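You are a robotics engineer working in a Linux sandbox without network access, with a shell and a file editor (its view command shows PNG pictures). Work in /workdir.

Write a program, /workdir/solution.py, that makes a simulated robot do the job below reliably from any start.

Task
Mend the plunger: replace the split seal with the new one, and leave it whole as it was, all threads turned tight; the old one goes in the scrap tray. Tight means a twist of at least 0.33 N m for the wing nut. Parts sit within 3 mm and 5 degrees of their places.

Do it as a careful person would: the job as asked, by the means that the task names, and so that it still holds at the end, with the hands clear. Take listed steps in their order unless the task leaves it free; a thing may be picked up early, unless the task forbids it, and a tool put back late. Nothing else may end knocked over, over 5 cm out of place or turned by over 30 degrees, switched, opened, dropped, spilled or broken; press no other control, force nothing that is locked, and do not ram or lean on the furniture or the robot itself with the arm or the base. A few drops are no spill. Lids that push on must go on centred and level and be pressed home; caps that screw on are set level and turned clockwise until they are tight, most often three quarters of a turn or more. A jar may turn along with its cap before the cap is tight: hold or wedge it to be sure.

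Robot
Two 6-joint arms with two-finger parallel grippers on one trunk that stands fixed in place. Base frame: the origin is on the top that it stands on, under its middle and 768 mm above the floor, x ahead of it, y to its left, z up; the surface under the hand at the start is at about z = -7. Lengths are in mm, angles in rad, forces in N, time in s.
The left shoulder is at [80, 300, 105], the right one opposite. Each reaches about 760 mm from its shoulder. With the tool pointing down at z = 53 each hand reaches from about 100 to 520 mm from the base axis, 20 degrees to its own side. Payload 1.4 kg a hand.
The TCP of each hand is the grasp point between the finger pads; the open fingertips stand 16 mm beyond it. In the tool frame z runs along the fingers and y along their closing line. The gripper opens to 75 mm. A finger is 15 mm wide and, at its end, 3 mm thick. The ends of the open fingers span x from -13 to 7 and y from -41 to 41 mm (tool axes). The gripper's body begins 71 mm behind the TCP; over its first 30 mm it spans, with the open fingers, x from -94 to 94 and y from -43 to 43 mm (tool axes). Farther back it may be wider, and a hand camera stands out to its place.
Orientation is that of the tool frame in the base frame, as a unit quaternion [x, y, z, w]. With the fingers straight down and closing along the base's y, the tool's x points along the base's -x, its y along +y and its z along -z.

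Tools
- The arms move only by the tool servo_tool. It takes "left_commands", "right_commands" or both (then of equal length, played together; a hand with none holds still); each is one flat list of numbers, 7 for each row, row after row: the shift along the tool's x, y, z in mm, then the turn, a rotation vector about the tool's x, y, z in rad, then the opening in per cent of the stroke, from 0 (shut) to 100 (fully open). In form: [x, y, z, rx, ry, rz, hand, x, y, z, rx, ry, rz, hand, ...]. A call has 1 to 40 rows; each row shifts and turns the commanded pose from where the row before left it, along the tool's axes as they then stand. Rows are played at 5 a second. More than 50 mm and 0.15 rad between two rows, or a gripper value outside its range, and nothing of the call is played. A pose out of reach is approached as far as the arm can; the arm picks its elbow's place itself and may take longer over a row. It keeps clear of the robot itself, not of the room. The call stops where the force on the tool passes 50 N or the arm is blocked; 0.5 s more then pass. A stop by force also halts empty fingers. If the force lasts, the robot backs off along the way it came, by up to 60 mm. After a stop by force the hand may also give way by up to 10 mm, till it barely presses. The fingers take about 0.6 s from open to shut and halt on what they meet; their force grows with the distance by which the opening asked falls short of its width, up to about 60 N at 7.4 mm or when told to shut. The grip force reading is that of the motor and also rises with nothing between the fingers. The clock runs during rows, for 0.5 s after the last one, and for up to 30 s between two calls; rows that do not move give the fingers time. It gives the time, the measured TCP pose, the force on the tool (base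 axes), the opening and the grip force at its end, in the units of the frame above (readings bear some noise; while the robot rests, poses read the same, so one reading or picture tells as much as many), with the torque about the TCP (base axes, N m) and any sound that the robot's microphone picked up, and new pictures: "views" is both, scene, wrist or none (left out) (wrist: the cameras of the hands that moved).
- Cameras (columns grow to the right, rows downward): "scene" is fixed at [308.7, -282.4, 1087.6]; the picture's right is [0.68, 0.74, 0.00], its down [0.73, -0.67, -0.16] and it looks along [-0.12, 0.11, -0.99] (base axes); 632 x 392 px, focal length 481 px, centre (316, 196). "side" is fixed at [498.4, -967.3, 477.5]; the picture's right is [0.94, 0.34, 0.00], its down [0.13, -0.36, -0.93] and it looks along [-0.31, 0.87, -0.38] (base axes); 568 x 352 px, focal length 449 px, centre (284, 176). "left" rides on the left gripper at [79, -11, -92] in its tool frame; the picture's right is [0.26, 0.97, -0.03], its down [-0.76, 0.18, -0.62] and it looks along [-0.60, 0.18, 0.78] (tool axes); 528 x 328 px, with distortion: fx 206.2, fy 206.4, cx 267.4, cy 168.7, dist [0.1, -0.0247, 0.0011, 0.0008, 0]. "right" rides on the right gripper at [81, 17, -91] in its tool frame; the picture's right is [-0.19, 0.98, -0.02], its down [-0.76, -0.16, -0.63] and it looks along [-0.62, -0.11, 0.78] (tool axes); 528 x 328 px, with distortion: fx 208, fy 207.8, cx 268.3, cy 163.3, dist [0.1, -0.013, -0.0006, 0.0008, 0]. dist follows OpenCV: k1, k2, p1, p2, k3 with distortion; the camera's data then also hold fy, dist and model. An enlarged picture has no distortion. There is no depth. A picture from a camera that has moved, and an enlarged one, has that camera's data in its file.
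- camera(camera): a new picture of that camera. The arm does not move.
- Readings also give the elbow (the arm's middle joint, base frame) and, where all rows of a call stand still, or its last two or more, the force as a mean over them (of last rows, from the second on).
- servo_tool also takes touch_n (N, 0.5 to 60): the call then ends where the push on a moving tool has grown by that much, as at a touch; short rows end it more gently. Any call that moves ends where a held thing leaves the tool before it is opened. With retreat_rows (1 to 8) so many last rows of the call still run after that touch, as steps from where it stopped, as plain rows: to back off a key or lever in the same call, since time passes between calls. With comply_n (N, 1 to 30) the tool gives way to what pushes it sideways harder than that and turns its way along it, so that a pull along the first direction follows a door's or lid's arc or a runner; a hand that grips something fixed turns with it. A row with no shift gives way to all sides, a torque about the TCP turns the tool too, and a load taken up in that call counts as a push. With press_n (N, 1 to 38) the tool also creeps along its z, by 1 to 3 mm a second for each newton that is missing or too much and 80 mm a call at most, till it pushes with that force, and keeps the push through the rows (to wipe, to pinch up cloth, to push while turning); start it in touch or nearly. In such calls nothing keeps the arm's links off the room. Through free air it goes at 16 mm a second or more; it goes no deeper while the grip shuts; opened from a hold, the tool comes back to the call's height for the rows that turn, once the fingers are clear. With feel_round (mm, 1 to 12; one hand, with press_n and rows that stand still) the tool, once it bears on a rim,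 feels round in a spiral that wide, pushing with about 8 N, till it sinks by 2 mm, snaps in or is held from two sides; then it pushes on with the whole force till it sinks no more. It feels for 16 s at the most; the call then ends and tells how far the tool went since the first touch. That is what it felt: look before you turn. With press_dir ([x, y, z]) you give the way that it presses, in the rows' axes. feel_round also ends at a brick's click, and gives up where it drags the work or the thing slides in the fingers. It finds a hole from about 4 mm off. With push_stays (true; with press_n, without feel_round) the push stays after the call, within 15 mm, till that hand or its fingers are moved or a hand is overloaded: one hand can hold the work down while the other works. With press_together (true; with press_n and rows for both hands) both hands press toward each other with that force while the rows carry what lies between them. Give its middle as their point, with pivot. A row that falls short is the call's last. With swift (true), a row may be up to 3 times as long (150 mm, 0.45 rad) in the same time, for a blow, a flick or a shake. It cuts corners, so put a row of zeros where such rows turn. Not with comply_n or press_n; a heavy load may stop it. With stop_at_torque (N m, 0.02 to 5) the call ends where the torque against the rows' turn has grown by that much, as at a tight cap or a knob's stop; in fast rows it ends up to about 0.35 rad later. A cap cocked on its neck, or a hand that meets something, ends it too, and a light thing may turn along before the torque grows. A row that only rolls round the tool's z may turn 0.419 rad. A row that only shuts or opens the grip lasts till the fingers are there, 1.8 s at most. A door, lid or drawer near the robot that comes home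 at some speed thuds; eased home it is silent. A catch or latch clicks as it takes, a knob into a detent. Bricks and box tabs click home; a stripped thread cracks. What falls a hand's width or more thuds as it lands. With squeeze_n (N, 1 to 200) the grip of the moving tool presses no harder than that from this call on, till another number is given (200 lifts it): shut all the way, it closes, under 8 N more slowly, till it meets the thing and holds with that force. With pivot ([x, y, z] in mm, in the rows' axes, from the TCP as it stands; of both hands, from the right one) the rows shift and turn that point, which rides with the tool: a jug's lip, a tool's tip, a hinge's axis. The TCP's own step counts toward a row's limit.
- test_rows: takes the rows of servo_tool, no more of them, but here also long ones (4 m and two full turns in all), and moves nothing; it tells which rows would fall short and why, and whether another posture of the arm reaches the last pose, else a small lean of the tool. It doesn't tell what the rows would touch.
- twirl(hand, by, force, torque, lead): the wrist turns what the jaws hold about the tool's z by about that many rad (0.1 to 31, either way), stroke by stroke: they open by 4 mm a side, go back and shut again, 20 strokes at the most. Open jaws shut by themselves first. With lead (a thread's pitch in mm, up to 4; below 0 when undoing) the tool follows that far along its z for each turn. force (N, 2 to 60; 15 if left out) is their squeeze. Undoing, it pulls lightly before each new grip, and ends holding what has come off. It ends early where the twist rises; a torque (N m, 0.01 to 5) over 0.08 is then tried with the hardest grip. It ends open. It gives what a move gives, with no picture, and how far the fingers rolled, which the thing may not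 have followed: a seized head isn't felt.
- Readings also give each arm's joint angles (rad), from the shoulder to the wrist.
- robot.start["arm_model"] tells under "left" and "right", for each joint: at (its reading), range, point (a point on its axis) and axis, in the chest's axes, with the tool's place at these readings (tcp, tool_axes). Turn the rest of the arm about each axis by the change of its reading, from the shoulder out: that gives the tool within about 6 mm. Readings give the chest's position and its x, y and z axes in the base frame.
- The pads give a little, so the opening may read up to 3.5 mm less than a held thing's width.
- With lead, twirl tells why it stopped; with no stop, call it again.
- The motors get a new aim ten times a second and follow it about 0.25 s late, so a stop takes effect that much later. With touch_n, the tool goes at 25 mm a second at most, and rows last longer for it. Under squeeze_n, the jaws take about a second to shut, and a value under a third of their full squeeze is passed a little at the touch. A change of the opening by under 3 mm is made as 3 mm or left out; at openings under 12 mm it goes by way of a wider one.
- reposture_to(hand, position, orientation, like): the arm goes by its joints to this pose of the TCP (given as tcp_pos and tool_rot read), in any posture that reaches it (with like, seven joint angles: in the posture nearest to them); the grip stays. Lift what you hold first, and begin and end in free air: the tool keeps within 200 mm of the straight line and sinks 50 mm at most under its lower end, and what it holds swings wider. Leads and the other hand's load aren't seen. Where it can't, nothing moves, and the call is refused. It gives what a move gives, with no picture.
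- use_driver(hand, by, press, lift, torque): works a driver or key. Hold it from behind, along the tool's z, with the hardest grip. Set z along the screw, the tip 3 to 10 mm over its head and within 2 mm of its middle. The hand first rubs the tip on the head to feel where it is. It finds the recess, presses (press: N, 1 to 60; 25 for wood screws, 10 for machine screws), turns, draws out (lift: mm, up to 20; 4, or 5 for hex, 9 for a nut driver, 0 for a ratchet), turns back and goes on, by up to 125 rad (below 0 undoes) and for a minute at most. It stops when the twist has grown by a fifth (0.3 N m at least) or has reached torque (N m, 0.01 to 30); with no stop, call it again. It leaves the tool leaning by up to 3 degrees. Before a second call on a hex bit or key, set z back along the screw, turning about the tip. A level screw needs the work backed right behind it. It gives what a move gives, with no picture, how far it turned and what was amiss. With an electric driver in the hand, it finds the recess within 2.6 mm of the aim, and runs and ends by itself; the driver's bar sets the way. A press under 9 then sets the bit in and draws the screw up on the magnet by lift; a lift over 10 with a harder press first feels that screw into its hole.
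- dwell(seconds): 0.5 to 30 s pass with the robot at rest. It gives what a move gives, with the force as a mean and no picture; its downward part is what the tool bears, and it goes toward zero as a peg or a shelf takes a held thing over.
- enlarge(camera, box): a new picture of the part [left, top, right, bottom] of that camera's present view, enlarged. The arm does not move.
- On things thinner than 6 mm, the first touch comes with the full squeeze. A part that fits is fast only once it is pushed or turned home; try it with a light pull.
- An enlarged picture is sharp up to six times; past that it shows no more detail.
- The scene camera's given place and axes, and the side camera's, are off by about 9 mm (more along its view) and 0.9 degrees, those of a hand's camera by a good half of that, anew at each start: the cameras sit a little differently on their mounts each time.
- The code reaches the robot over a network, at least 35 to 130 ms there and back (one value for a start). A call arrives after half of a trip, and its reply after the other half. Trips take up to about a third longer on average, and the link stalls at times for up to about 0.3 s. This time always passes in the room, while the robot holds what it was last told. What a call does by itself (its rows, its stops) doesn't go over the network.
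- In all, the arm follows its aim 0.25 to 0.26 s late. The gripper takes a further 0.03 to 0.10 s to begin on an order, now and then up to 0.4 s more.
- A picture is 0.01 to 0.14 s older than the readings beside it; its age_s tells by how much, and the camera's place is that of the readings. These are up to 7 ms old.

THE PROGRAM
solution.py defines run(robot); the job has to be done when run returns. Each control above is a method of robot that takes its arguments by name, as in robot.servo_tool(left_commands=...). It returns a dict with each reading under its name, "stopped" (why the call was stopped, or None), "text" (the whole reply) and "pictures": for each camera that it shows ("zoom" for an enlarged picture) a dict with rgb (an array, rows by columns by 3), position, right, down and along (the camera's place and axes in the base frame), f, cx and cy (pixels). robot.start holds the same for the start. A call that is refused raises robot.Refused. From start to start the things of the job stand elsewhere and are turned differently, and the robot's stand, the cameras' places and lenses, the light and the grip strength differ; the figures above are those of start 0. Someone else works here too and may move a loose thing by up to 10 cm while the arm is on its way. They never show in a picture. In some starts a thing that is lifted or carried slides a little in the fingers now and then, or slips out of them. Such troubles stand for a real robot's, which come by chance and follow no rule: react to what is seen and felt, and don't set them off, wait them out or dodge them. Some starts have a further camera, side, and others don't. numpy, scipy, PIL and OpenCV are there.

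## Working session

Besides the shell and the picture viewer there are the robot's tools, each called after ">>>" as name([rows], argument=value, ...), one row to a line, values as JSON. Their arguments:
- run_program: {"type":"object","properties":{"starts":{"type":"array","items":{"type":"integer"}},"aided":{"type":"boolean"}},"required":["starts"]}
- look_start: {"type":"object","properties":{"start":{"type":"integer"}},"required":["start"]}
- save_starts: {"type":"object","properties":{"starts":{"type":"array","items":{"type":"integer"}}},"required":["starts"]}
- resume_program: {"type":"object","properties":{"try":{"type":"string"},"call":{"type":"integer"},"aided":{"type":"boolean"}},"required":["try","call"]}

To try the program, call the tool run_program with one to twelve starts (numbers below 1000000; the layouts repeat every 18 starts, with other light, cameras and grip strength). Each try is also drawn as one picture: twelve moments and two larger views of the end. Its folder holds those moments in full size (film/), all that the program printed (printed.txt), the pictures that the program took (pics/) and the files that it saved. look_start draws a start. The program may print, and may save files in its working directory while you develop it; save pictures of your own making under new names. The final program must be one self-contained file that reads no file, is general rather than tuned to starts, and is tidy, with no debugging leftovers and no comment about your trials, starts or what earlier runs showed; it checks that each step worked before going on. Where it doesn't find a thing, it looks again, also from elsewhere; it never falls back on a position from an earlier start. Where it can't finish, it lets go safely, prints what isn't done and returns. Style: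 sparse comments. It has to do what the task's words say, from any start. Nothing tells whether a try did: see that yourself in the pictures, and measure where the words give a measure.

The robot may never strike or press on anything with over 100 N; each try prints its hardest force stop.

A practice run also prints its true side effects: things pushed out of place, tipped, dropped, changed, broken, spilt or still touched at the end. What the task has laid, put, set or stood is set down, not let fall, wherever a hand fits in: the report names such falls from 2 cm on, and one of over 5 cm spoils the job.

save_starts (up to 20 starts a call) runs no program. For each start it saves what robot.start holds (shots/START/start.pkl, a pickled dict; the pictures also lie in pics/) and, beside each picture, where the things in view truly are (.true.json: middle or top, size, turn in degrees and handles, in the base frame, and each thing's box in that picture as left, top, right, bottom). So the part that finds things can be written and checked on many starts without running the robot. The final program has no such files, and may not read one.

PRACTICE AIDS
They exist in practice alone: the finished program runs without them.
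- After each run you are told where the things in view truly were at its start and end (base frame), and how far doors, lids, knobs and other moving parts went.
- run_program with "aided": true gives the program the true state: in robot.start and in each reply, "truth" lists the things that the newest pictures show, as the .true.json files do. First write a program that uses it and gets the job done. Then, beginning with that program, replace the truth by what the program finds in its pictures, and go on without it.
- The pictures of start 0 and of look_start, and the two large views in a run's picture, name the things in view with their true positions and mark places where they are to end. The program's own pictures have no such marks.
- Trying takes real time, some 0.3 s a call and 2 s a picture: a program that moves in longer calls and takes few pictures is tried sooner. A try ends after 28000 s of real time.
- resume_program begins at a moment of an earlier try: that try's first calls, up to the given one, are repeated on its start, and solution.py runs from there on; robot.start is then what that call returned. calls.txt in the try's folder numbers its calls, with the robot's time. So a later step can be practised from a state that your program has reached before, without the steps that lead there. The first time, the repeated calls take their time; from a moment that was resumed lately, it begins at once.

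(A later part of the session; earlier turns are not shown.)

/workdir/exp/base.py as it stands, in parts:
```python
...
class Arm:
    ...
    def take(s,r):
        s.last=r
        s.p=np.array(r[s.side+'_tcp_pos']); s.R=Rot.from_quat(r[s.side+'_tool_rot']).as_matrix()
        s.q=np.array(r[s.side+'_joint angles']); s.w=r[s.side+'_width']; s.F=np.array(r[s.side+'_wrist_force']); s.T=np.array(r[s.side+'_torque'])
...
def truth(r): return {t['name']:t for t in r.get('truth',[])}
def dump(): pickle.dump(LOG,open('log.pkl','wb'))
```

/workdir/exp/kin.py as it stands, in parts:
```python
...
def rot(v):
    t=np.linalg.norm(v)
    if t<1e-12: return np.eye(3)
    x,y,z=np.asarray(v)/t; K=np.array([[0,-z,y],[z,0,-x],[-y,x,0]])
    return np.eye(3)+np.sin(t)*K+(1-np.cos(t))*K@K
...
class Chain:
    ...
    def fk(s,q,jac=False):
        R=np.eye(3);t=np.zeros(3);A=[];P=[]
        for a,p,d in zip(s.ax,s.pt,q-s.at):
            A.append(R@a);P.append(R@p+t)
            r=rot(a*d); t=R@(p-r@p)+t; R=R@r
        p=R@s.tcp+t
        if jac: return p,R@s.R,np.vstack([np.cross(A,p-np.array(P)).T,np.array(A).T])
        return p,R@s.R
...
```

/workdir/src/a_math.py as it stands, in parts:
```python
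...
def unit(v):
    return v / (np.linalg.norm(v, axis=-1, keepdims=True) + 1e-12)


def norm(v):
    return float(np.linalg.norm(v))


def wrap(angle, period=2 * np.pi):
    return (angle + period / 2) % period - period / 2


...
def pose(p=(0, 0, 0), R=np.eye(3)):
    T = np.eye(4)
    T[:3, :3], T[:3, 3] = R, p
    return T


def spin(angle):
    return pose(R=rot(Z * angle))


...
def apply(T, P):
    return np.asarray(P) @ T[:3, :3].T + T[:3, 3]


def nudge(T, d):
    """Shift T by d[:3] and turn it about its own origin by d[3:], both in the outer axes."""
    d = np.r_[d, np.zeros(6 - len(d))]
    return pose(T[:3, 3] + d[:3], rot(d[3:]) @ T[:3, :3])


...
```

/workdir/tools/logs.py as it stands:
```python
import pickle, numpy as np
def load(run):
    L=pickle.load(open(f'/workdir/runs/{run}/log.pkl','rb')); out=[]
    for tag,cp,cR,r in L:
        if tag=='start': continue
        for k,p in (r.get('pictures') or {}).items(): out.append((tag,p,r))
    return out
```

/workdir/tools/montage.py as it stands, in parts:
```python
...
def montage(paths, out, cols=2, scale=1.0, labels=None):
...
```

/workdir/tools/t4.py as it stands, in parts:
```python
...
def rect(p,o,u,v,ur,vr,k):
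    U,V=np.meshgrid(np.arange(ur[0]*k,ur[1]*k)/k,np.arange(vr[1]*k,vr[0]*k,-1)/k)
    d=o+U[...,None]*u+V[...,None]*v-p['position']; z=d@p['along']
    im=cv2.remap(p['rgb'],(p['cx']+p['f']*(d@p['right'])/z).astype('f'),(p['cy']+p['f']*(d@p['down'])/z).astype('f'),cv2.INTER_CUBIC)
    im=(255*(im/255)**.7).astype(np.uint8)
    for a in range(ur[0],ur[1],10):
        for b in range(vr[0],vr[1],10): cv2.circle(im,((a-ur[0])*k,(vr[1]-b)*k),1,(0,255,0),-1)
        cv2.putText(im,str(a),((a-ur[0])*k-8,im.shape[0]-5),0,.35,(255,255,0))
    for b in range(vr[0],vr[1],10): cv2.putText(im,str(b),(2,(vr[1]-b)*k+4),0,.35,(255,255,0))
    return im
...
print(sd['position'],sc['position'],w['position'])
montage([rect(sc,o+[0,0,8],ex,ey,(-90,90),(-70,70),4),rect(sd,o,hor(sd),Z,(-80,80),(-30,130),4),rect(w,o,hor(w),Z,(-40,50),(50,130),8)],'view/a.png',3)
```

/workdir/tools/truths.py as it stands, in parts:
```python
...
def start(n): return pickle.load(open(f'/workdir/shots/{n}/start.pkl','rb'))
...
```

View /workdir/view/d16.png

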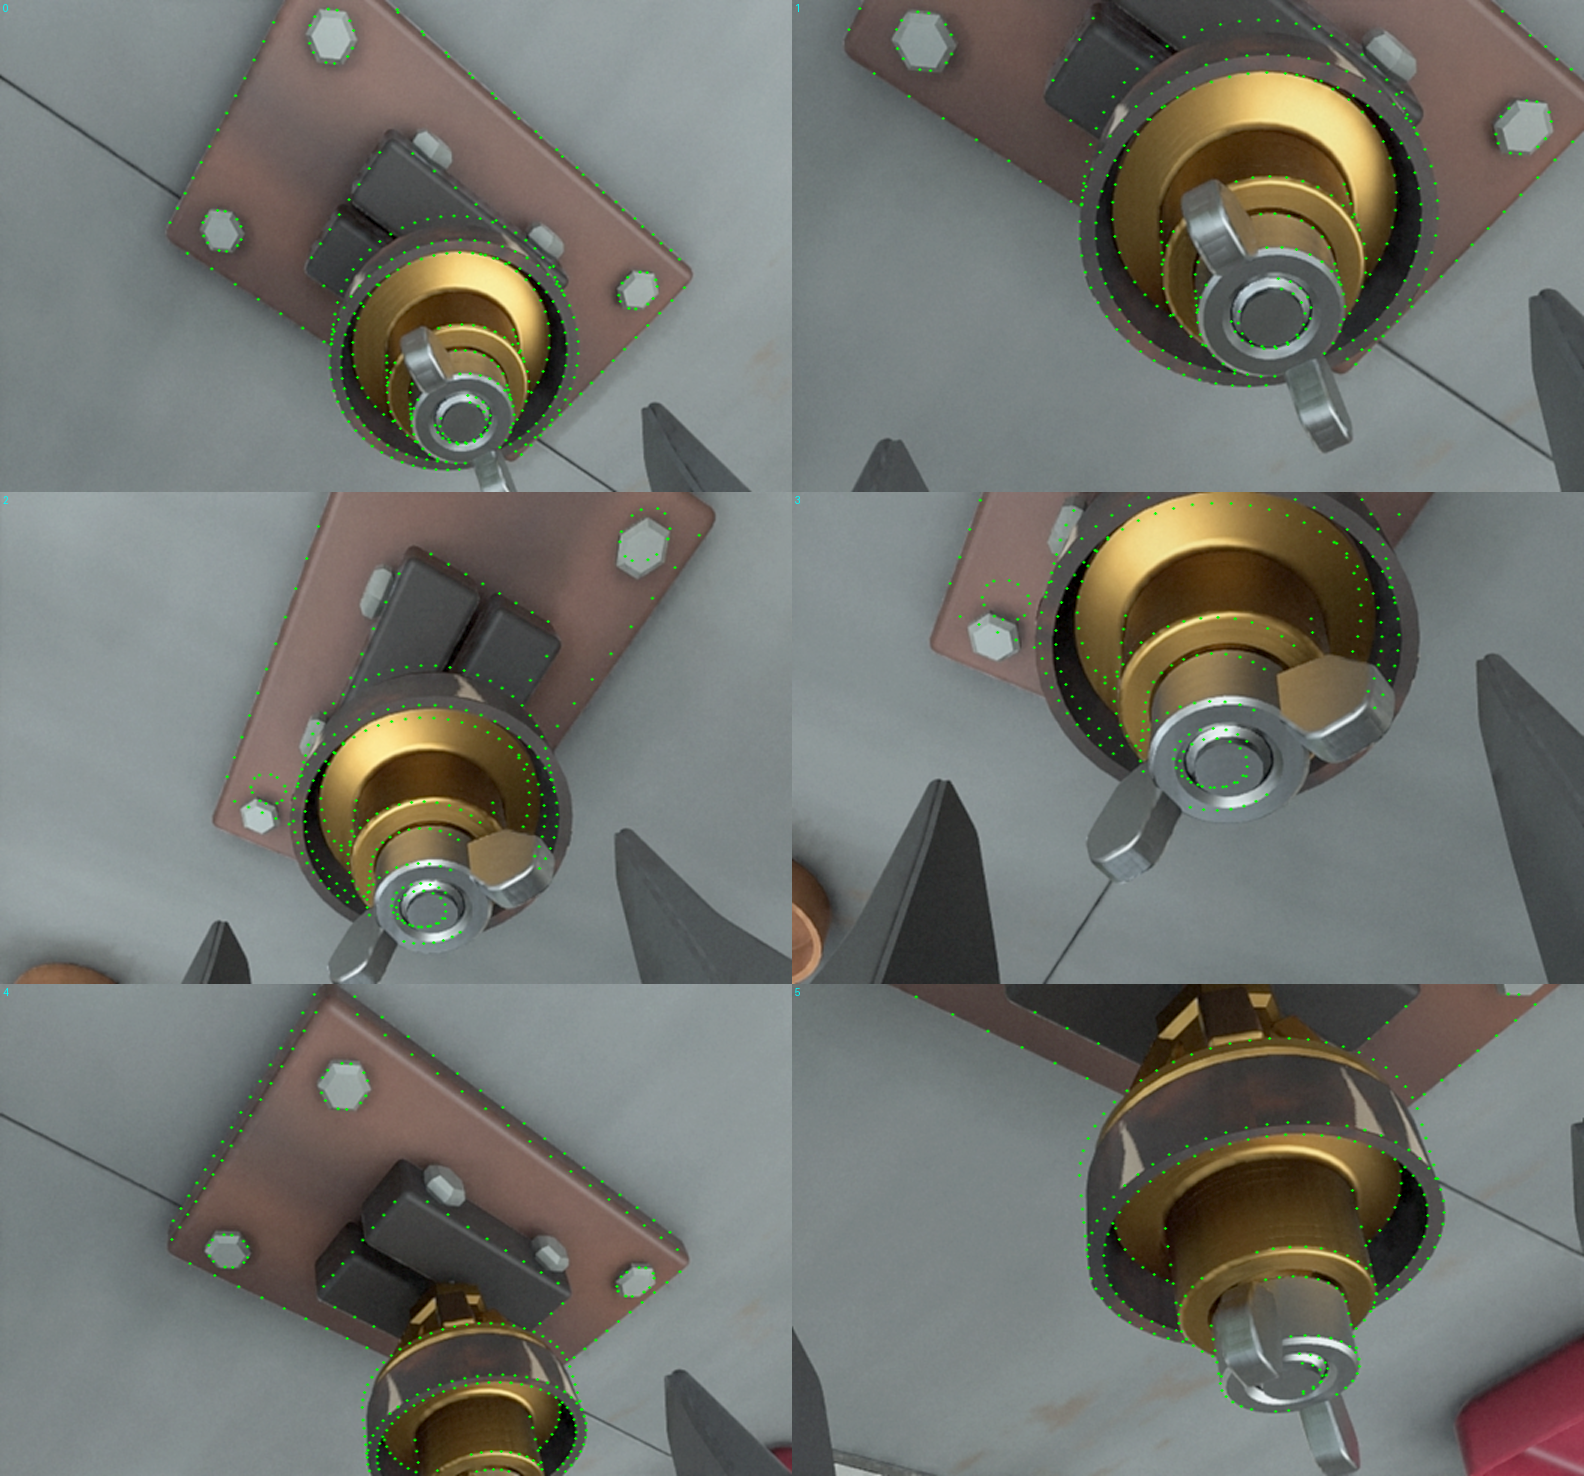

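```bash
cd /workdir && cat > src/b_edges.py <<'EOF'


# ---------------------------------------------------------------- shapes and their edges in pictures

ANY, WARM, COOL, DARK = range(4)  # how the inner side of an outline differs from what lies behind it
CONTRAST = np.array([[0, 0, 0], [0, 0.9, 0.7], [0, -0.9, -0.7], [-1, 0, 0]], np.float32)


class Shape:
    """Edges to look for in pictures, and the solids that hide them."""

    def __init__(self):
        self.table = np.zeros((0, 14))
        self.drums, self.solids = [], []

    def add(self, P, along, face1, face2, kind, crease):
        columns = [np.broadcast_to(c, P.shape) for c in (P, along, face1, face2)]
        self.table = np.vstack([self.table, np.c_[np.hstack(columns), np.tile([kind, crease], (len(P), 1))]])

    def lathe(self, profile, kind=ANY):
        """A solid about the z axis; profile lists (radius, height, edge points) anticlockwise."""
        corners = np.array(profile, float)[:, :2]
        sides = np.roll(corners, -1, 0) - corners
        faces = unit(sides[:, ::-1] * [1, -1])
        for k, (r, z, n) in enumerate(profile):
            a = np.linspace(0, 2 * np.pi, n, endpoint=False)
            out = np.c_[np.cos(a), np.sin(a), 0 * a]
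            self.add(r * out + z * Z, np.cross(Z, out), *(f[0] * out + f[1] * Z for f in faces[[k - 1, k]]), kind, 1)
            if sides[k, 1] > 7 and (n or profile[k + 1][2]):
                self.drums.append((corners[k], sides[k], kind))
        section = cv2.fillPoly(np.zeros((600, 200), np.uint8), [np.rint(corners * 4 + [0, 4]).astype(np.int32)], 1)
        self.solids.append(lambda P: section[np.clip(P[..., 2] * 4 + 4.5, 0, 599).astype(int), np.minimum(
            np.hypot(P[..., 0], P[..., 1]) * 4 + 0.5, 199).astype(int)] > 0)
        return self

    def prism(self, foot, top, n=0, kind=ANY):
        """A convex solid between two polygons, which run anticlockwise as seen from the top."""
        foot, top = np.array(foot, float), np.array(top, float)
        up = unit(np.cross(foot[1] - foot[0], foot[2] - foot[1]))
        faces = unit(np.cross(np.roll(foot, -1, 0) - foot, top - foot))
        for ring, cap in ((foot, -up), (top, up)):
            for a, b, face in zip(ring, np.roll(ring, -1, 0), faces):
                self.add(np.linspace(a, b, n + 2)[1:-1], unit(b - a), cap, face, kind, 0)
        planes = np.vstack([faces, -up, up])
        levels = (planes * np.vstack([foot, foot[0], top[0]])).sum(1)
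        self.solids.append(lambda P: (P @ planes.T < levels).all(-1))
        return self

    def edges(self, eye):
        """Points, tangents, outward directions, kinds, and which points face an eye at that place."""
        P, along, face1, face2, rest = np.split(self.table, [3, 6, 9, 12], axis=1)
        front1, front2 = (((eye - P) * face).sum(1) > 0 for face in (face1, face2))
        rim = front1 != front2
        parts = [(P, along, face1 + face2, np.where(rim, rest[:, 0], ANY), rim | (front1 & (rest[:, 1] > 0)))]
        for corner, side, kind in self.drums:
            rz = np.linspace(corner, corner + side, 7)[1:-1]
            share = (corner[0] + side[0] / side[1] * (eye[2] - corner[1])) / (np.hypot(*eye[:2]) + 1e-9)
            for sign in (-1, 1):
                a = np.arctan2(eye[1], eye[0]) + sign * np.arccos(np.clip(share, -1, 1))
                out = np.tile([np.cos(a), np.sin(a), 0], (5, 1))
                parts.append((rz[:, :1] * out + rz[:, 1:] * Z, unit(side[0] * out + side[1] * Z), out,
                              np.full(5, kind), np.full(5, abs(share) < 0.9)))
        return [np.concatenate(column) for column in zip(*parts)]


class Body:
    def __init__(self, shape, T, scale=(1, 1, 1)):
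        self.shape, self.out = shape, T @ np.diag([*scale, 1])
        self.back = np.linalg.inv(self.out)

    def edges(self, eye):
        P, along, outward, kinds, facing = self.shape.edges(apply(self.back, eye[:3, 3]))
        return apply(self.out, P), along @ self.out[:3, :3].T, outward @ self.out[:3, :3].T, kinds, facing

    def holds(self, P):
        local = apply(self.back, P)
        return np.any([inside(local) for inside in self.shape.solids], axis=0)


def in_sight(P, eye, bodies):
    steps = np.r_[1.2, np.arange(2.5, 60, 2), np.arange(62, 150, 4)]
    march = P[:, None] + unit(eye[:3, 3] - P)[:, None] * steps[:, None]
    free = np.ones(len(P), bool)
    for body in bodies:
        if body.shape.solids:
            free[free] = ~body.holds(march[free]).any(1)
    return free


class View:
    """A pinhole picture; T is the pose given for its camera."""

    def __init__(self, picture):
        axes = np.array([picture[k] for k in ("right", "down", "along")]).T
        self.T = pose(picture["position"], Rotation.from_matrix(axes).as_matrix())
        self.f, self.centre = picture["f"], np.array([picture["cx"], picture["cy"]]) - 0.5
        self.rgb = np.ascontiguousarray(picture["rgb"], np.uint8)
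        if picture.get("dist") is not None:
            ideal = np.array([[self.f, 0, self.centre[0]], [0, self.f, self.centre[1]], [0, 0, 1]])
            lens = ideal.copy()
            lens[1, 1] = picture.get("fy", self.f)
            maps = cv2.initUndistortRectifyMap(lens, np.array(picture["dist"], float), None, ideal,
                                               self.rgb.shape[1::-1], cv2.CV_32FC1)
            self.rgb = cv2.remap(self.rgb, *maps, cv2.INTER_LINEAR, borderMode=cv2.BORDER_REPLICATE)
        self.size = np.array(self.rgb.shape[1::-1])
        r, g, b = cv2.split(np.log(cv2.GaussianBlur(self.rgb.astype(np.float32), (0, 0), 0.8) + 40))
        self.tones = cv2.merge([(r + g + b) / 3, r - g, (r + g) / 2 - b])

    def project(self, eye, P):
        local = apply(inv(eye), P)
        return self.centre + self.f * local[..., :2] / np.maximum(local[..., 2:], 1)

    def rays(self, eye, pixels):
        flat = (np.asarray(pixels, float) - self.centre) / self.f
        return np.concatenate([flat, np.ones_like(flat[..., :1])], -1) @ eye[:3, :3].T

    def on_level(self, eye, pixels, z):
        rays = self.rays(eye, pixels)
        return eye[:3, 3] + rays * (z - eye[2, 3]) / np.minimum(rays[..., 2:], -1e-3)

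    def shows(self, pixels, margin=3):
        return ((pixels >= margin) & (pixels < self.size - margin)).all(-1)

    def steps_across(self, edge, reach):
        """Offsets and strengths of the four clearest steps in tone along each normal of an outline."""
        offsets = np.arange(-reach - 2, reach + 3)
        line = edge.pixels[:, None] + offsets[:, None] * edge.normals[:, None]
        aside = (edge.normals[:, ::-1] * [-1, 1])[:, None]
        tones = sum(cv2.remap(self.tones, (line + k * aside).astype(np.float32), None, cv2.INTER_LINEAR,
                              borderMode=cv2.BORDER_REPLICATE) for k in (-2.4, -1.2, 0, 1.2, 2.4)) / 5
        fall = tones[:, :-2] - tones[:, 2:]
        rise = np.where(edge.kinds[:, None] == ANY, np.linalg.norm(fall, axis=2),
                        2 * (fall * CONTRAST[edge.kinds][:, None]).sum(2))
        before, here, after = rise[:, :-2], rise[:, 1:-1], rise[:, 2:]
        peaks = np.where((here >= before) & (here > after) & (here > 0.03), here, 0)
        exact = offsets[2:-2] + 0.5 * (after - before) / np.maximum(2 * here - before - after, 1e-6)
        best = np.argsort(-peaks, axis=1)[:, :4]
        return np.take_along_axis(exact, best, 1), np.take_along_axis(peaks, best, 1)

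    def edge_maps(self, kinds, slack):
        """By kind and by sixteen directions, how clear such an edge lies within slack pixels; at half size."""
        tones = cv2.GaussianBlur(self.tones, (0, 0), 0.7)
        gx, gy = (cv2.Sobel(tones, -1, k, 1 - k, scale=0.25)[::2, ::2] for k in (1, 0))
        disc = cv2.getStructuringElement(cv2.MORPH_ELLIPSE, (2 * int(round(slack / 2.5)) + 1,) * 2)
        maps = np.zeros((4, 16, *gx.shape[:2]), np.float32)
        for kind in set(kinds):
            if kind == ANY:
                xx, yy, xy = (gx * gx).sum(2), (gy * gy).sum(2), (gx * gy).sum(2)
                size, facing, period = np.sqrt(xx + yy), 0.5 * np.arctan2(2 * xy, xx - yy), np.pi
            else:
                u, v = -gx @ CONTRAST[kind], -gy @ CONTRAST[kind]
                size, facing, period = 2 * np.hypot(u, v), np.arctan2(v, u), 2 * np.pi
            clear = np.clip((size - 0.025) / 0.12, 0, 1)
            for k in range(16):
                near = clear * np.clip(1.3 - np.abs(wrap(facing - k * np.pi / 8, period)) / 0.4, 0, 1)
                maps[kind, k] = cv2.GaussianBlur(cv2.dilate(near.astype(np.float32), disc), (0, 0), slack / 4 + 0.3)
        return maps


class Outline:
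    """The edge points of some bodies that a view shows; grain is in millimetres a pixel."""

    def __init__(self, view, eye, bodies, screens=()):
        P, along, outward, kinds, facing = (np.concatenate(part) for part in zip(*(b.edges(eye) for b in bodies)))
        pixels, depth = view.project(eye, P), apply(inv(eye), P)[:, 2]
        index = np.flatnonzero(facing & view.shows(pixels) & (depth > 20))
        index = index[in_sight(P[index], eye, [*bodies, *screens])]
        along, outward = (view.project(eye, P[index] + 0.1 * v[index]) - pixels[index] for v in (along, outward))
        normals = unit(along)[:, ::-1] * [-1, 1]
        self.normals = normals * np.where((normals * outward).sum(1) < 0, -1, 1)[:, None]
        self.view, self.index, self.pixels = view, index, pixels[index]
        self.kinds, self.grain = kinds[index].astype(int), depth[index] / view.f


def outlines(stage, spread, x):
    """The outlines of stage(x), each with the slopes of its pixels against x, in units of the spread."""
    shifted = [stage(x + 1e-3 * step) for step in np.diag(spread)]
    found = []
    for k, setting in enumerate(stage(x)):
        edge = Outline(*setting)
        if len(edge.index) > 5:
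            moved = [view.project(eye, np.vstack([b.edges(eye)[0] for b in bodies])[edge.index])
                     for view, eye, bodies, _ in (other[k] for other in shifted)]
            found.append((edge, (np.array(moved) - edge.pixels) / 1e-3))
    return found


def search(stage, spread, x=None, slacks=(5, 2.5, 1.2), tries=1500):
    """A rough x for fit(), by a seeded random search over the edge maps; also returns its score."""
    spread = np.asarray(spread, float)
    x = np.zeros(len(spread)) if x is None else np.array(x, float)
    dice = np.random.default_rng(0)
    crowd = x / spread + dice.normal(size=(3 * tries, len(x))) * np.linspace(0.3, 1.4, 3 * tries)[:, None]
    score = 0.0
    for slack in slacks:
        parts = [(edge, slopes.astype(np.float32), edge.view.edge_maps(edge.kinds, slack / np.median(edge.grain)))
                 for edge, slopes in outlines(stage, spread, x)]
        if not parts:
            break
        for _ in range(4):
            total = np.zeros(len(crowd))
            for edge, slopes, maps in parts:
                u, v = ((edge.pixels[:, k].astype(np.float32) + (crowd - x / spread).astype(np.float32)
                         @ slopes[..., k] + 1).astype(np.int32) >> 1 for k in (0, 1))
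                rows, columns = maps.shape[2:]
                inside = (u >= 0) & (u < columns) & (v >= 0) & (v < rows)
                facing = np.rint(np.arctan2(edge.normals[:, 1], edge.normals[:, 0]) * 8 / np.pi).astype(int) % 16
                cells = ((edge.kinds * 16 + facing) * rows + v) * columns + u
                total += np.where(inside, maps.take(cells, mode="clip"), 0.35).sum(1)
            total /= sum(len(edge.index) for edge, _, _ in parts)
            order = np.argsort(0.002 * (crowd ** 2).sum(1) - total)[:50]
            elite, score = crowd[order], float(total[order[0]])
            a, b, c = elite[dice.integers(50, size=(3, tries))]
            crowd = np.vstack([elite, a + (b - c) * dice.uniform(0.1, 0.9, (tries, 1))])
        x = crowd[0] * spread
    return x, score


def fit(stage, spread, x=None, reaches=(1.6, 0.9, 0.5)):
    """Find the x, about zero with the given spread, for which stage(x) lies on the pictures' edges.

    stage(x) lists (view, camera pose, bodies, screening bodies).
    Returns x, the share of the edge points that were met, and their number."""
    spread = np.asarray(spread, float)
    x = np.zeros(len(spread)) if x is None else np.array(x, float)
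    for reach in reaches:
        parts = []
        for edge, slopes in outlines(stage, spread, x):
            width = np.maximum(reach / edge.grain, 1.2 + reach)
            parts.append(((slopes * edge.normals).sum(2).T, width, *edge.view.steps_across(edge, int(width.max()) + 2)))
        if not parts:
            return x, 0.0, 0
        slopes, width, offsets, strength = (np.concatenate(part) for part in zip(*parts))
        strength = strength / (strength + 0.1)
        step, rows = np.zeros(len(x)), np.arange(len(width))
        for narrowing in (1, 1, 1, 0.8, 0.8, 0.6, 0.6, 0.6):
            misses = offsets - (slopes @ step)[:, None]
            trust = strength / (1 + (misses / (0.7 * narrowing * width[:, None])) ** 2) ** 2
            pick = trust.argmax(1)
            weight = trust[rows, pick] / (0.7 * width) ** 2
            step = np.linalg.solve(slopes.T @ (slopes * weight[:, None]) + np.eye(len(x)),
                                   slopes.T @ (weight * offsets[rows, pick]) - x / spread)
        x += step * spread
        met = (np.abs(misses[rows, pick]) < 0.6 * width) & (strength[rows, pick] > 0.3)
    return x, float(met.mean()), len(met)
EOF
cat > tools/lib.py <<'EOF'
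import sys,glob,time,pickle; sys.path[:0]=['/workdir/tools','/workdir/exp']
from logs import load; from montage import montage; from truths import truth,start
for _f in sorted(glob.glob('/workdir/src/*.py')): exec(compile(open(_f).read(),_f,'exec'))
np.set_printoptions(precision=2, suppress=True, linewidth=200)
def draw(view,eye,bodies,screens=(),k=1):
    im=cv2.resize(view.rgb,None,fx=k,fy=k,interpolation=cv2.INTER_CUBIC)
    im=(255*(im/255)**.75).astype(np.uint8)
    if not bodies: return im
    e=Outline(view,eye,bodies,screens)
    for u,kind in zip(e.pixels,e.kinds): cv2.circle(im,tuple(np.rint(((u+.5)*k-.5)*16).astype(int).tolist()),14,[(0,255,0),(255,0,0),(0,120,255),(255,0,255)][kind],-1,cv2.LINE_AA,4)
    return im
EOF
cat > tools/dims.py <<'EOF'
from lib import *
D0=dict(px=69,py=42,pz=8.5,bx=55.7,by=28.9,br=6.5,bz=12.5,jx=32.3,jy=21,jz=26,sr=27.8,sr0=26.3,si=25.2,s0=67.5,s1=84,fr=22.6,fz=76,br2=15,f1=96,hr=9.9,h1=11,hi=5.5,tr=4.2,tz=108.6,wt=2.6,
  w0x=8,w0z=1.5,w1x=15,w1z=3.5,w2x=21,w2z=11,w3x=22,w3z=16.5,w4x=19.5,w4z=19.5,w5x=15,w5z=19,w6x=8,w6z=10.5)
def shapes(d):
    D=d; d=type('D',(),d)
    b=Shape(); rect=np.array([[1,1,1],[-1,1,1],[-1,-1,1],[1,-1,1.]])
    b.prism(rect*[d.px,d.py,.5],rect*[d.px,d.py,d.pz],24,WARM)
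    a=np.arange(6)*np.pi/3; hx=d.br*np.c_[-np.sin(a),np.cos(a),0*a]
    for c in rect*[d.bx,d.by,0]: b.prism(c+hx+Z*(d.pz+.5),c+hx+Z*d.bz,3,COOL)
    b.prism(rect*[d.jx,d.jy,d.pz+.5],rect*[d.jx,d.jy,d.jz],8,COOL)
    b.lathe([(0,27,0),(10,27,0),(11,40,0),(25,62,0),(25,67,0),(4,67,0),(d.tr,d.tz-2,0),(d.tr,d.tz,16),(0,d.tz,0)])
    s=Shape().lathe([(10,d.s0,0),(d.sr0,d.s0,40),(d.sr,d.s1,60),(d.si,d.s1,60),(d.sr0-2.5,d.s0+3,0),(10,d.s0+3,0)])
    s.lathe([(9,71,0),(d.fr,71,0),(d.fr,d.fz,48),(d.br2,d.fz,0),(d.br2,d.f1,40),(9,d.f1,0)],WARM)
    n=Shape().lathe([(d.hi,0,0),(d.hr,0,32),(d.hr,d.h1,32),(d.hi,d.h1,20)])
    w=np.array([[D[f'w{i}x'],0,D[f'w{i}z']] for i in range(7)])
    for sg in (1,-1): n.prism((w+Y*d.wt)*[sg,sg,1],(w-Y*d.wt)*[sg,sg,1],4)
    return b,s,n
if __name__=='__main__':
  for n in map(int,sys.argv[1:]):
    T=truth(n); L=load(f'006_start{n}'); z0=T['new seal']['foot_top_z'][0]
    W=pose([*T['split seal']['centre'][:2],z0],rot(Z*DEG*T['split seal']['yaw']))
    s=sum(T['split seal']['size'][:2]+T['brass follower']['size'][:2])/(111+89); h=(T['brass follower']['foot_top_z'][1]-z0)/97
    ny=DEG*(T['wing nut']['yaw']-T['split seal']['yaw']); nz=T['wing nut']['foot_top_z'][0]-z0
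    def bodies(sh,h=h,nz=nz): return [Body(sh[0],W,(s,s,h)),Body(sh[1],W,(s,s,h)),Body(sh[2],W@pose([0,0,nz])@spin(ny),(s,s,h))]
    B=bodies(shapes(D0)); looks=[]; o=[]
    for i,(t,p,r) in enumerate(L):
        if t!='look': continue
        v=View(p); zs=[View(L[i+1][1]),View(L[i+2][1])]; eye=v.T; sp=[8,8,6,.05,.05,.04]
        t0=time.time();x,sc=search(lambda x:[(v,nudge(eye,x),B,())],sp); t1=time.time()
        x,met2,cnt=fit(lambda x:[(z,nudge(eye,x),B,()) for z in zs],sp,x); eye=nudge(eye,x)
        o.append(f'{sc:.2f}/{met2:.2f}')
        looks.append([zs,eye,r,v.T])
    print(*o,round(t1-t0,2),round(time.time()-t1,2))
    keys=[k for k in D0 if k not in('bx','w0x','w6x')]; D=dict(D0)
    for it in range(2):
        def stage(x):
            B=bodies(shapes({**D,**{k:D[k]+x[i] for i,k in enumerate(keys)}}),nz=nz+x[len(keys)])
            return [(z,nudge(l[1],x[len(keys)+1+6*j:][:6]),B,()) for j,l in enumerate(looks) for z in l[0]]
        x,met,cnt=fit(stage,[1]*(len(keys)+1)+[10,10,10,.05,.05,.05]*len(looks),reaches=(1.2,.8,.5) if it==0 else (.6,.5))
        D.update({k:D[k]+x[i] for i,k in enumerate(keys)}); nz+=x[len(keys)]
        for j,l in enumerate(looks): l[1]=nudge(l[1],x[len(keys)+1+6*j:][:6])
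    print(n,round(s,3),round(h,3),round(met,2),round(nz/h,2),' '.join(f'{k}={v:.2f}' for k,v in D.items()))
    B=bodies(shapes(D),nz=nz)
    montage([draw(looks[j][0][k],looks[j][1],B,k=1.5) for j,k in ((6,0),(6,1),(2,1),(15,1))],f'view/d{n}.png',2)
    pickle.dump([(l[1],{k:v for k,v in l[2].items() if k!='pictures'},l[3],W) for l in looks],open(f'view/eyes{n}.pkl','wb'))
EOF
export OMP_NUM_THREADS=1; time (python3 tools/dims.py 16 14 & python3 tools/dims.py 15 10; wait)
```

```text
0.81/0.80 0.79/0.77 0.77/0.75 0.81/0.76 0.80/0.76 0.80/0.75 0.79/0.73 0.80/0.75 0.80/0.76 0.79/0.75 0.80/0.78 0.71/0.73 0.82/0.72 0.82/0.73 0.78/0.68 0.69/0.56 0.21 0.06
15 0.89 1.062 0.87 98.4 px=68.73 py=41.74 pz=9.72 bx=55.70 by=28.90 br=6.02 bz=14.78 jx=31.67 jy=20.84 jz=26.71 sr=27.79 sr0=26.28 si=25.28 s0=68.54 s1=83.67 fr=22.87 fz=75.67 br2=15.01 f1=95.92 hr=10.12 h1=10.55 hi=5.59 tr=4.67 tz=108.71 wt=2.37 w0x=8.00 w0z=1.58 w1x=16.74 w1z=4.44 w2x=22.01 w2z=11.95 w3x=21.32 w3z=15.84 w4x=19.68 w4z=18.70 w5x=12.88 w5z=19.06 w6x=8.00 w6z=8.96
0.80/0.71 0.83/0.76 0.82/0.74 0.81/0.71 0.81/0.67 0.78/0.70 0.77/0.69 0.80/0.70 0.81/0.69 0.82/0.73 0.78/0.66 0.73/0.72 0.53/0.73 0.71/0.60 0.56/0.66 0.72/0.52 0.21 0.07
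10 0.94 0.969 0.85 98.18 px=68.92 py=41.78 pz=9.24 bx=55.70 by=28.85 br=6.34 bz=14.33 jx=31.61 jy=20.76 jz=26.71 sr=27.74 sr0=26.54 si=25.23 s0=68.84 s1=83.27 fr=22.92 fz=75.60 br2=15.07 f1=95.73 hr=10.13 h1=10.51 hi=5.58 tr=4.59 tz=108.34 wt=2.38 w0x=8.00 w0z=1.58 w1x=16.85 w1z=4.43 w2x=21.90 w2z=11.88 w3x=21.67 w3z=15.10 w4x=19.61 w4z=18.78 w5x=12.81 w5z=18.85 w6x=8.00 w6z=8.51
0.84/0.70 0.80/0.69 0.78/0.64 0.80/0.67 0.82/0.66 0.82/0.60 0.75/0.61 0.81/0.59 0.82/0.64 0.82/0.68 0.84/0.70 0.81/0.78 0.52/0.60 0.46/0.60 0.53/0.64 0.68/0.52 0.21 0.07
16 1.0 1.0 0.86 96.21 px=68.88 py=42.05 pz=9.14 bx=55.70 by=28.85 br=6.17 bz=14.50 jx=31.55 jy=21.05 jz=26.18 sr=27.78 sr0=26.37 si=25.25 s0=67.28 s1=82.66 fr=22.91 fz=74.74 br2=15.01 f1=94.65 hr=10.22 h1=10.29 hi=5.61 tr=4.64 tz=107.54 wt=2.58 w0x=8.00 w0z=1.84 w1x=16.67 w1z=4.34 w2x=21.88 w2z=11.76 w3x=21.12 w3z=15.65 w4x=19.48 w4z=18.12 w5x=13.56 w5z=18.47 w6x=8.00 w6z=8.97
0.85/0.79 0.83/0.77 0.84/0.74 0.83/0.75 0.86/0.75 0.85/0.68 0.82/0.75 0.85/0.70 0.88/0.77 0.86/0.76 0.84/0.74 0.81/0.79 0.53/0.70 0.46/0.66 0.52/0.71 0.71/0.59 0.2 0.07
14 0.855 0.887 0.87 95.57 px=68.86 py=41.95 pz=9.40 bx=55.70 by=28.85 br=6.06 bz=14.63 jx=31.57 jy=20.94 jz=26.41 sr=27.78 sr0=26.60 si=25.28 s0=68.34 s1=82.58 fr=22.81 fz=74.63 br2=14.92 f1=94.40 hr=10.16 h1=10.19 hi=5.27 tr=4.66 tz=107.31 wt=2.46 w0x=8.00 w0z=1.45 w1x=16.66 w1z=4.11 w2x=22.03 w2z=11.66 w3x=20.98 w3z=16.17 w4x=19.40 w4z=18.18 w5x=12.76 w5z=18.18 w6x=8.00 w6z=8.12
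real	0m43.135s
user	1m23.423s
sys	0m0.930s
```

View /workdir/view/d16.png

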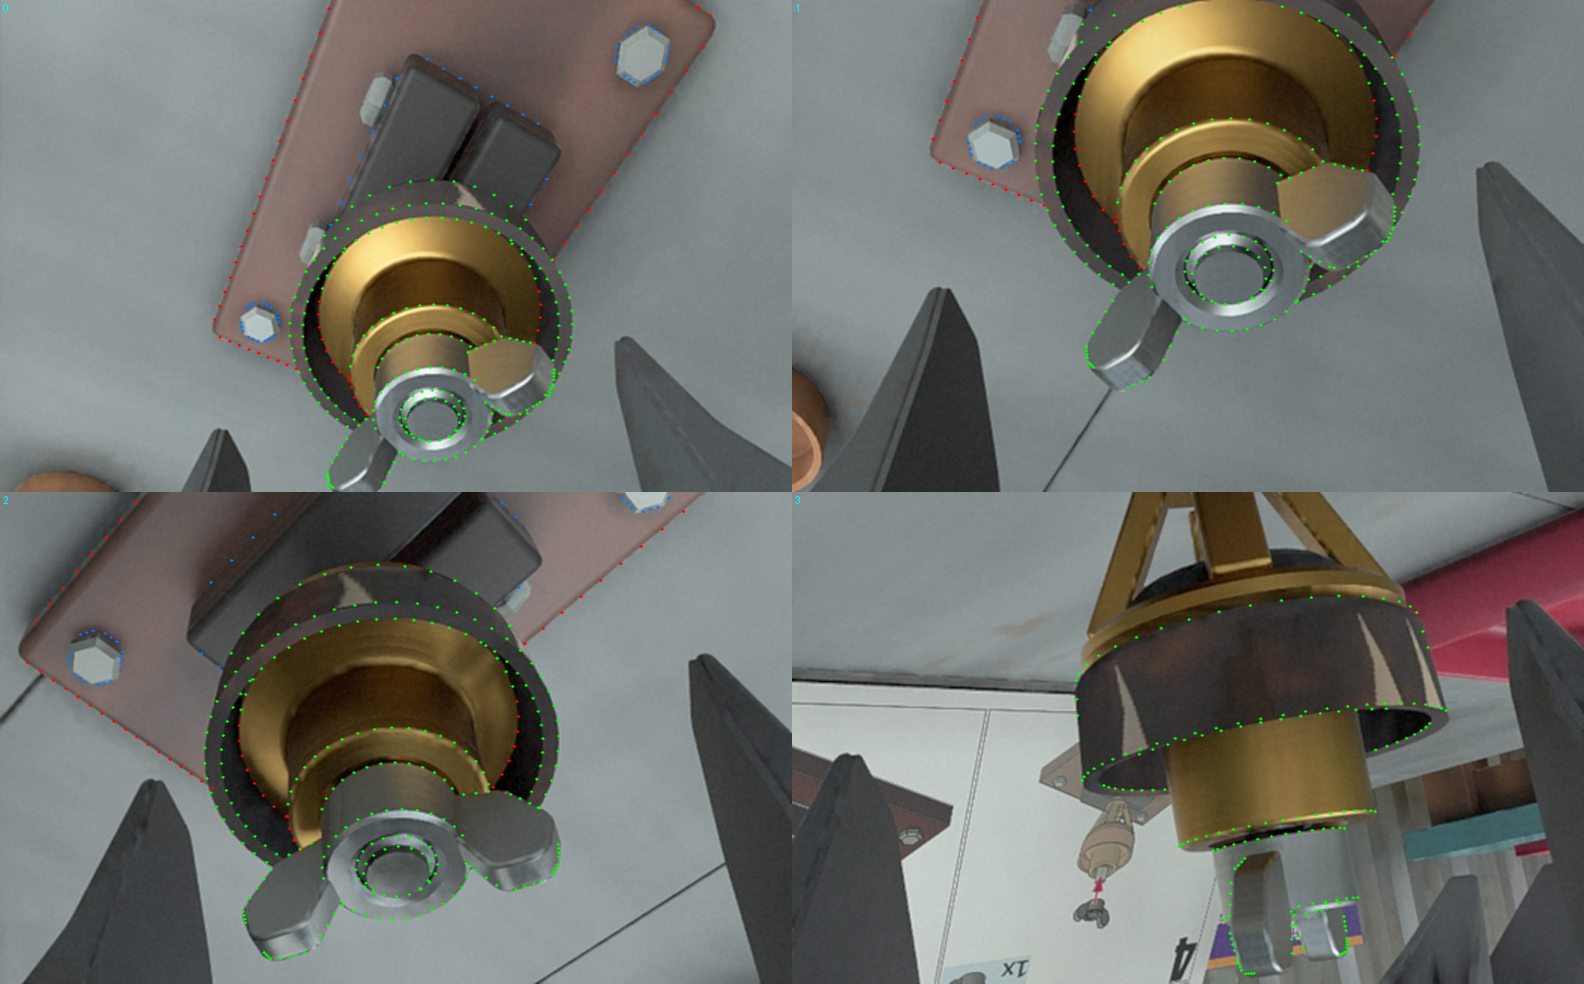

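```bash
cd /workdir
cat > tools/kinfit.py <<'EOF'
from lib import *
from kin import Chain as Ch,J
from scipy.optimize import least_squares
for n in (16,14,15,10):
    E=pickle.load(open(f'view/eyes{n}.pkl','rb')); side='left' if n==15 else 'right'; c=Ch(start(n),side); W=E[0][3]
    Tr=[pose(r[side+'_tcp_pos'],Rotation.from_quat(r[side+'_tool_rot']).as_matrix()) for e,r,g,_ in E]
    Q=[np.array(r[side+'_joint angles'])[J] for e,r,g,_ in E]
    mounts=[inv(T)@e[2] for T,e in zip(Tr,E)]
    print(n,'mount spread',np.std([gap(mounts[0],m) for m in mounts],0)*[1,1,1,57,57,57])
    def res(x,show=False):
        out=[]
        for T,q,e in zip(Tr,Q,E):
            Tt=pose(*c.fk(q+x[:6]))@inv(pose(*c.fk(q)))@T
            M=nudge(mounts[0],x[6:12])
            eye=nudge(W,[*x[12:15],0,0,x[15]])@(lambda A:pose(A[:3,3]*(1+x[16]),A[:3,:3]))(inv(W)@e[0])
            g=gap(Tt,eye@inv(M)); out.append(g*[1,1,1,57,57,57])
            if show:
                Jm=c.fk(q,True)[2]; print('  ',out[-1],' as joints',np.linalg.solve(Jm,g)/DEG,' total',gap(T,Tt)*[1,1,1,57,57,57])
        return np.r_[(np.array(out)/[.5,.5,.5,.2,.2,.2]).ravel(),x/np.r_[[.04]*6,3,3,3,[.005]*3,1,1,1,.01,.02]]
    r=least_squares(res,np.zeros(17),x_scale=np.r_[[.04]*6,3,3,3,[.005]*3,1,1,1,.01,.02]); x=r.x
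    print(' dq',x[:6]/DEG,'mount',x[6:9],x[9:12]/DEG,'W',x[12:15],x[15]/DEG,x[16])
    print(' rms',np.sqrt((res(x,n in(16,15))[:96].reshape(-1,6)**2).mean(0))*[.5,.5,.5,.2,.2,.2])
EOF
python3 tools/kinfit.py
```

```text
16 mount spread [0.18 0.17 0.11 0.05 0.05 0.04]
 dq [-1.19  0.42  0.82  1.47  0.09 -0.83] mount [-3.06 -3.76 -1.48] [-0.57  0.18  0.05] W [-3.53 -3.54  1.69] -1.2001683102404226 0.011294382989087933
   [-0.52  0.33  0.22 -0.   -0.16 -0.07]  as joints [ 0.14 -0.1   0.08 -0.07  0.13  0.21]  total [  0.83 -11.64  -4.06  -2.17   1.6   -0.36]
   [ 0.34 -0.38 -0.67 -0.14  0.09 -0.04]  as joints [-0.08  0.11  0.01  0.04 -0.01 -0.04]  total [  1.67 -11.62  -4.52  -2.32   1.37  -0.36]
   [ 0.28  0.19 -0.65 -0.05  0.03 -0.12]  as joints [-0.02  0.15 -0.04 -0.05  0.    0.09]  total [  1.07 -12.2   -5.64  -2.36   1.32  -0.36]
   [ 0.34  0.82 -0.57 -0.27  0.06 -0.07]  as joints [ 0.06  0.47 -0.48  0.27  0.09  0.13]  total [  1.18 -12.27  -4.32  -2.3    1.41  -0.36]
   [ 0.77 -0.37 -0.17 -0.02 -0.04 -0.13]  as joints [-0.12  0.04 -0.01 -0.03  0.04  0.01]  total [  0.48 -12.21  -3.97  -2.18   1.59  -0.36]
   [-0.04  0.95  0.6   0.09  0.03  0.15]  as joints [ 0.08  0.13 -0.31  0.13 -0.08 -0.07]  total [ -0.68 -12.04  -4.3   -2.03   1.78  -0.36]
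   [-0.01  0.1   0.42 -0.02 -0.22  0.12]  as joints [ 0.1  -0.1   0.   -0.04  0.17 -0.02]  total [ -1.66 -11.69  -5.73  -1.94   1.87  -0.36]
   [ 1.3  -0.64  0.75  0.09  0.02 -0.18]  as joints [-0.27  0.02 -0.2   0.12 -0.08 -0.09]  total [ -0.71 -12.04  -4.44  -2.03   1.78  -0.36]
   [ 1.29 -0.21  0.1   0.17 -0.19 -0.34]  as joints [-0.19 -0.1   0.08 -0.23  0.05  0.15]  total [  0.39 -12.22  -3.95  -2.17   1.61  -0.36]
   [-0.24  0.98  0.48  0.07 -0.34 -0.15]  as joints [ 0.2  -0.19  0.08 -0.27  0.2   0.36]  total [  0.23 -10.92  -4.22  -1.84   1.68  -0.38]
   [ 0.48 -0.78 -0.11 -0.03  0.05 -0.16]  as joints [-0.15 -0.03  0.07  0.02 -0.03  0.01]  total [  1.74 -12.04  -3.83  -2.52   1.46  -0.39]
   [-1.85  0.34  0.1  -0.35  0.04  0.34]  as joints [ 0.34  0.12 -0.23  0.41  0.17 -0.06]  total [  1.81 -11.54  -7.32  -2.35   1.38  -0.43]
   [-0.47 -0.29 -0.21 -0.   -0.15 -0.23]  as joints [ 0.08 -0.22  0.31 -0.16  0.13  0.31]  total [  1.47 -10.89  -4.    -2.33   1.37  -0.36]
   [-0.56  0.97  0.55  0.02 -0.07 -0.07]  as joints [ 0.19  0.04 -0.19  0.08  0.04  0.26]  total [ -0.92 -11.14  -3.94  -2.01   1.81  -0.36]
   [-0.54 -1.06 -0.4  -0.13 -0.04  0.12]  as joints [ 0.02 -0.19  0.23  0.03  0.07 -0.14]  total [ -0.44 -10.95  -6.79  -2.34   1.39  -0.43]
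   [ 0.31 -0.08 -0.87 -0.34  0.    0.73]  as joints [-0.25  0.28 -0.1   0.08 -0.55 -0.83]  total [  0.1  -11.11 -10.88  -2.54   1.14  -0.65]
 rms [0.76 0.63 0.49 0.16 0.13 0.25]
14 mount spread [0.17 0.17 0.17 0.06 0.05 0.05]
 dq [ 0.74  0.01  0.25 -0.98  0.59  2.79] mount [ 2.99  2.43 -4.35] [-0.18  0.46  0.01] W [2.26 2.31 1.69] 0.8525545835875845 0.011586597308815162
 rms [0.55 0.51 0.43 0.13 0.15 0.18]
15 mount spread [0.16 0.23 0.19 0.05 0.04 0.04]
 dq [-0.15 -0.04  0.69  1.31  0.08 -2.71] mount [-2.48  3.88  5.63] [ 0.07 -0.17 -0.02] W [-7.15  2.23  1.48] -0.1207629125449829 0.004915964997315553
   [-0.01  0.04  0.25  0.12  0.06  0.17]  as joints [ 0.02  0.1  -0.16  0.17  0.1   0.19]  total [-6.79  5.23 -1.17  0.59  1.86 -2.55]
   [-0.23 -0.68  0.36 -0.01 -0.03  0.09]  as joints [ 0.12 -0.06 -0.01  0.04 -0.    0.21]  total [-9.08  3.94 -1.72  0.37  1.92 -2.55]
   [-0.2  -0.44 -0.36 -0.04 -0.05 -0.23]  as joints [ 0.07 -0.04  0.13 -0.15 -0.03 -0.16]  total [-10.27   2.51  -2.69   0.31   1.93  -2.55]
   [ 0.8   0.97  0.24 -0.15 -0.2  -0.14]  as joints [-0.23 -0.07  0.01 -0.17 -0.11 -0.37]  total [-8.99  4.45 -1.53  0.42  1.91 -2.55]
   [0.73 0.53 0.16 0.19 0.11 0.24]  as joints [-0.08  0.28 -0.36  0.25  0.15  0.16]  total [-7.13  5.34 -1.18  0.59  1.86 -2.55]
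   [ 0.64  0.72 -0.26 -0.01  0.04  0.07]  as joints [-0.18  0.11 -0.08 -0.   -0.02 -0.1 ]  total [-5.7   5.08 -1.49  0.75  1.8  -2.55]
   [ 0.02  0.54 -0.28  0.06  0.08  0.59]  as joints [-0.08  0.14 -0.09  0.04  0.02  0.51]  total [-5.61  3.59 -2.73  0.84  1.76 -2.55]
   [ 0.18 -0.71  0.04 -0.06  0.05 -0.18]  as joints [ 0.08  0.1  -0.13  0.06 -0.08 -0.1 ]  total [-5.67  5.09 -1.53  0.77  1.79 -2.55]
   [ 0.38 -1.06  0.32  0.04 -0.05  0.04]  as joints [ 0.17  0.12 -0.23  0.08  0.06  0.21]  total [-7.12  5.39 -1.14  0.6   1.87 -2.55]
   [ 0.6   0.6  -0.04 -0.   -0.1   0.03]  as joints [-0.12 -0.02  0.02 -0.12  0.04 -0.09]  total [-6.25  6.02 -0.34  1.02  2.43 -2.46]
   [ 0.39 -1.08  0.64  0.21  0.   -0.01]  as joints [ 0.26  0.17 -0.4   0.19  0.21  0.27]  total [-6.9   4.22 -1.58  0.2   1.25 -2.46]
   [-0.52  0.43 -0.31  0.09  0.23  0.13]  as joints [-0.03  0.08 -0.06  0.22  0.06  0.09]  total [-6.42  5.19 -3.97  1.46  1.59 -2.38]
   [ 0.1  -0.64  0.13 -0.34 -0.08 -0.28]  as joints [-0.03 -0.09  0.03 -0.07 -0.33 -0.3 ]  total [-6.5   3.95 -1.35  0.38  1.91 -2.55]
   [-0.16  0.74  0.13  0.24 -0.1   0.02]  as joints [ 0.03 -0.09  0.05  0.04  0.27  0.05]  total [-6.96  6.03 -1.28  0.8   1.78 -2.55]
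   [-1.44 -0.25 -0.04  0.11  0.03 -0.17]  as joints [ 0.24 -0.23  0.16  0.13  0.11  0.03]  total [-6.8   5.1  -4.07  1.48  1.61 -2.38]
   [ 0.52 -0.28 -1.35  0.1  -0.14 -0.43]  as joints [-0.06  0.07  0.34 -0.51 -0.25 -0.45]  total [-6.05  4.86 -7.56  2.4   1.32 -1.74]
 rms [0.56 0.67 0.43 0.14 0.1  0.23]
10 mount spread [0.16 0.14 0.17 0.05 0.05 0.05]
 dq [-0.   -0.08  0.53  0.79  1.54  0.73] mount [ 0.32  4.59 -3.3 ] [-0.23  0.05 -0.08] W [-3.8  -1.89  1.99] -0.6382284807627568 0.006362710939119866
 rms [0.49 0.45 0.35 0.12 0.08 0.22]
```

```bash
cd /workdir
cat >> tools/kinfit.py <<'EOF'
    pickle.dump(nudge(mounts[0],x[6:12]),open(f'view/mount{n}.pkl','wb'))
EOF
python3 tools/kinfit.py >/dev/null
cat > tools/t5.py <<'EOF'
from lib import *
def rect(v,eye,o,u,w,ur,vr,k):
    U,V=np.meshgrid(np.arange(ur[0]*k,ur[1]*k)/k,np.arange(vr[1]*k,vr[0]*k,-1)/k)
    im=cv2.remap(v.rgb,v.project(eye,o+U[...,None]*u+V[...,None]*w).astype('f'),None,cv2.INTER_CUBIC)
    im=(255*(im/255)**.7).astype(np.uint8)
    for a in range(ur[0],ur[1],10):
        for b in range(vr[0],vr[1],10): cv2.circle(im,((a-ur[0])*k,(vr[1]-b)*k),1,(0,255,0),-1)
        cv2.putText(im,str(a),((a-ur[0])*k-8,im.shape[0]-5),0,.35,(255,255,0))
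    for b in range(vr[0],vr[1],10): cv2.putText(im,str(b),(2,(vr[1]-b)*k+4),0,.35,(255,255,0))
    return im
if __name__=='__main__':
  L=load('006_start15'); M=pickle.load(open('view/mount15.pkl','rb'))
  f=[View(p) for t,p,r in L if t=='zfing']; w=[View(p) for t,p,r in L if t=='look'][6]
  montage([rect(f[1],M,Y*37.5,X,Z,(-40,20),(-30,30),9),rect(w,M,Y*37.5,X,Z,(-100,30),(-100,30),4),rect(w,M,X*7,Y,Z,(-90,90),(-100,30),4)],'view/a.png',3)
EOF
python3 tools/t5.py
```

```text
(no output)
```

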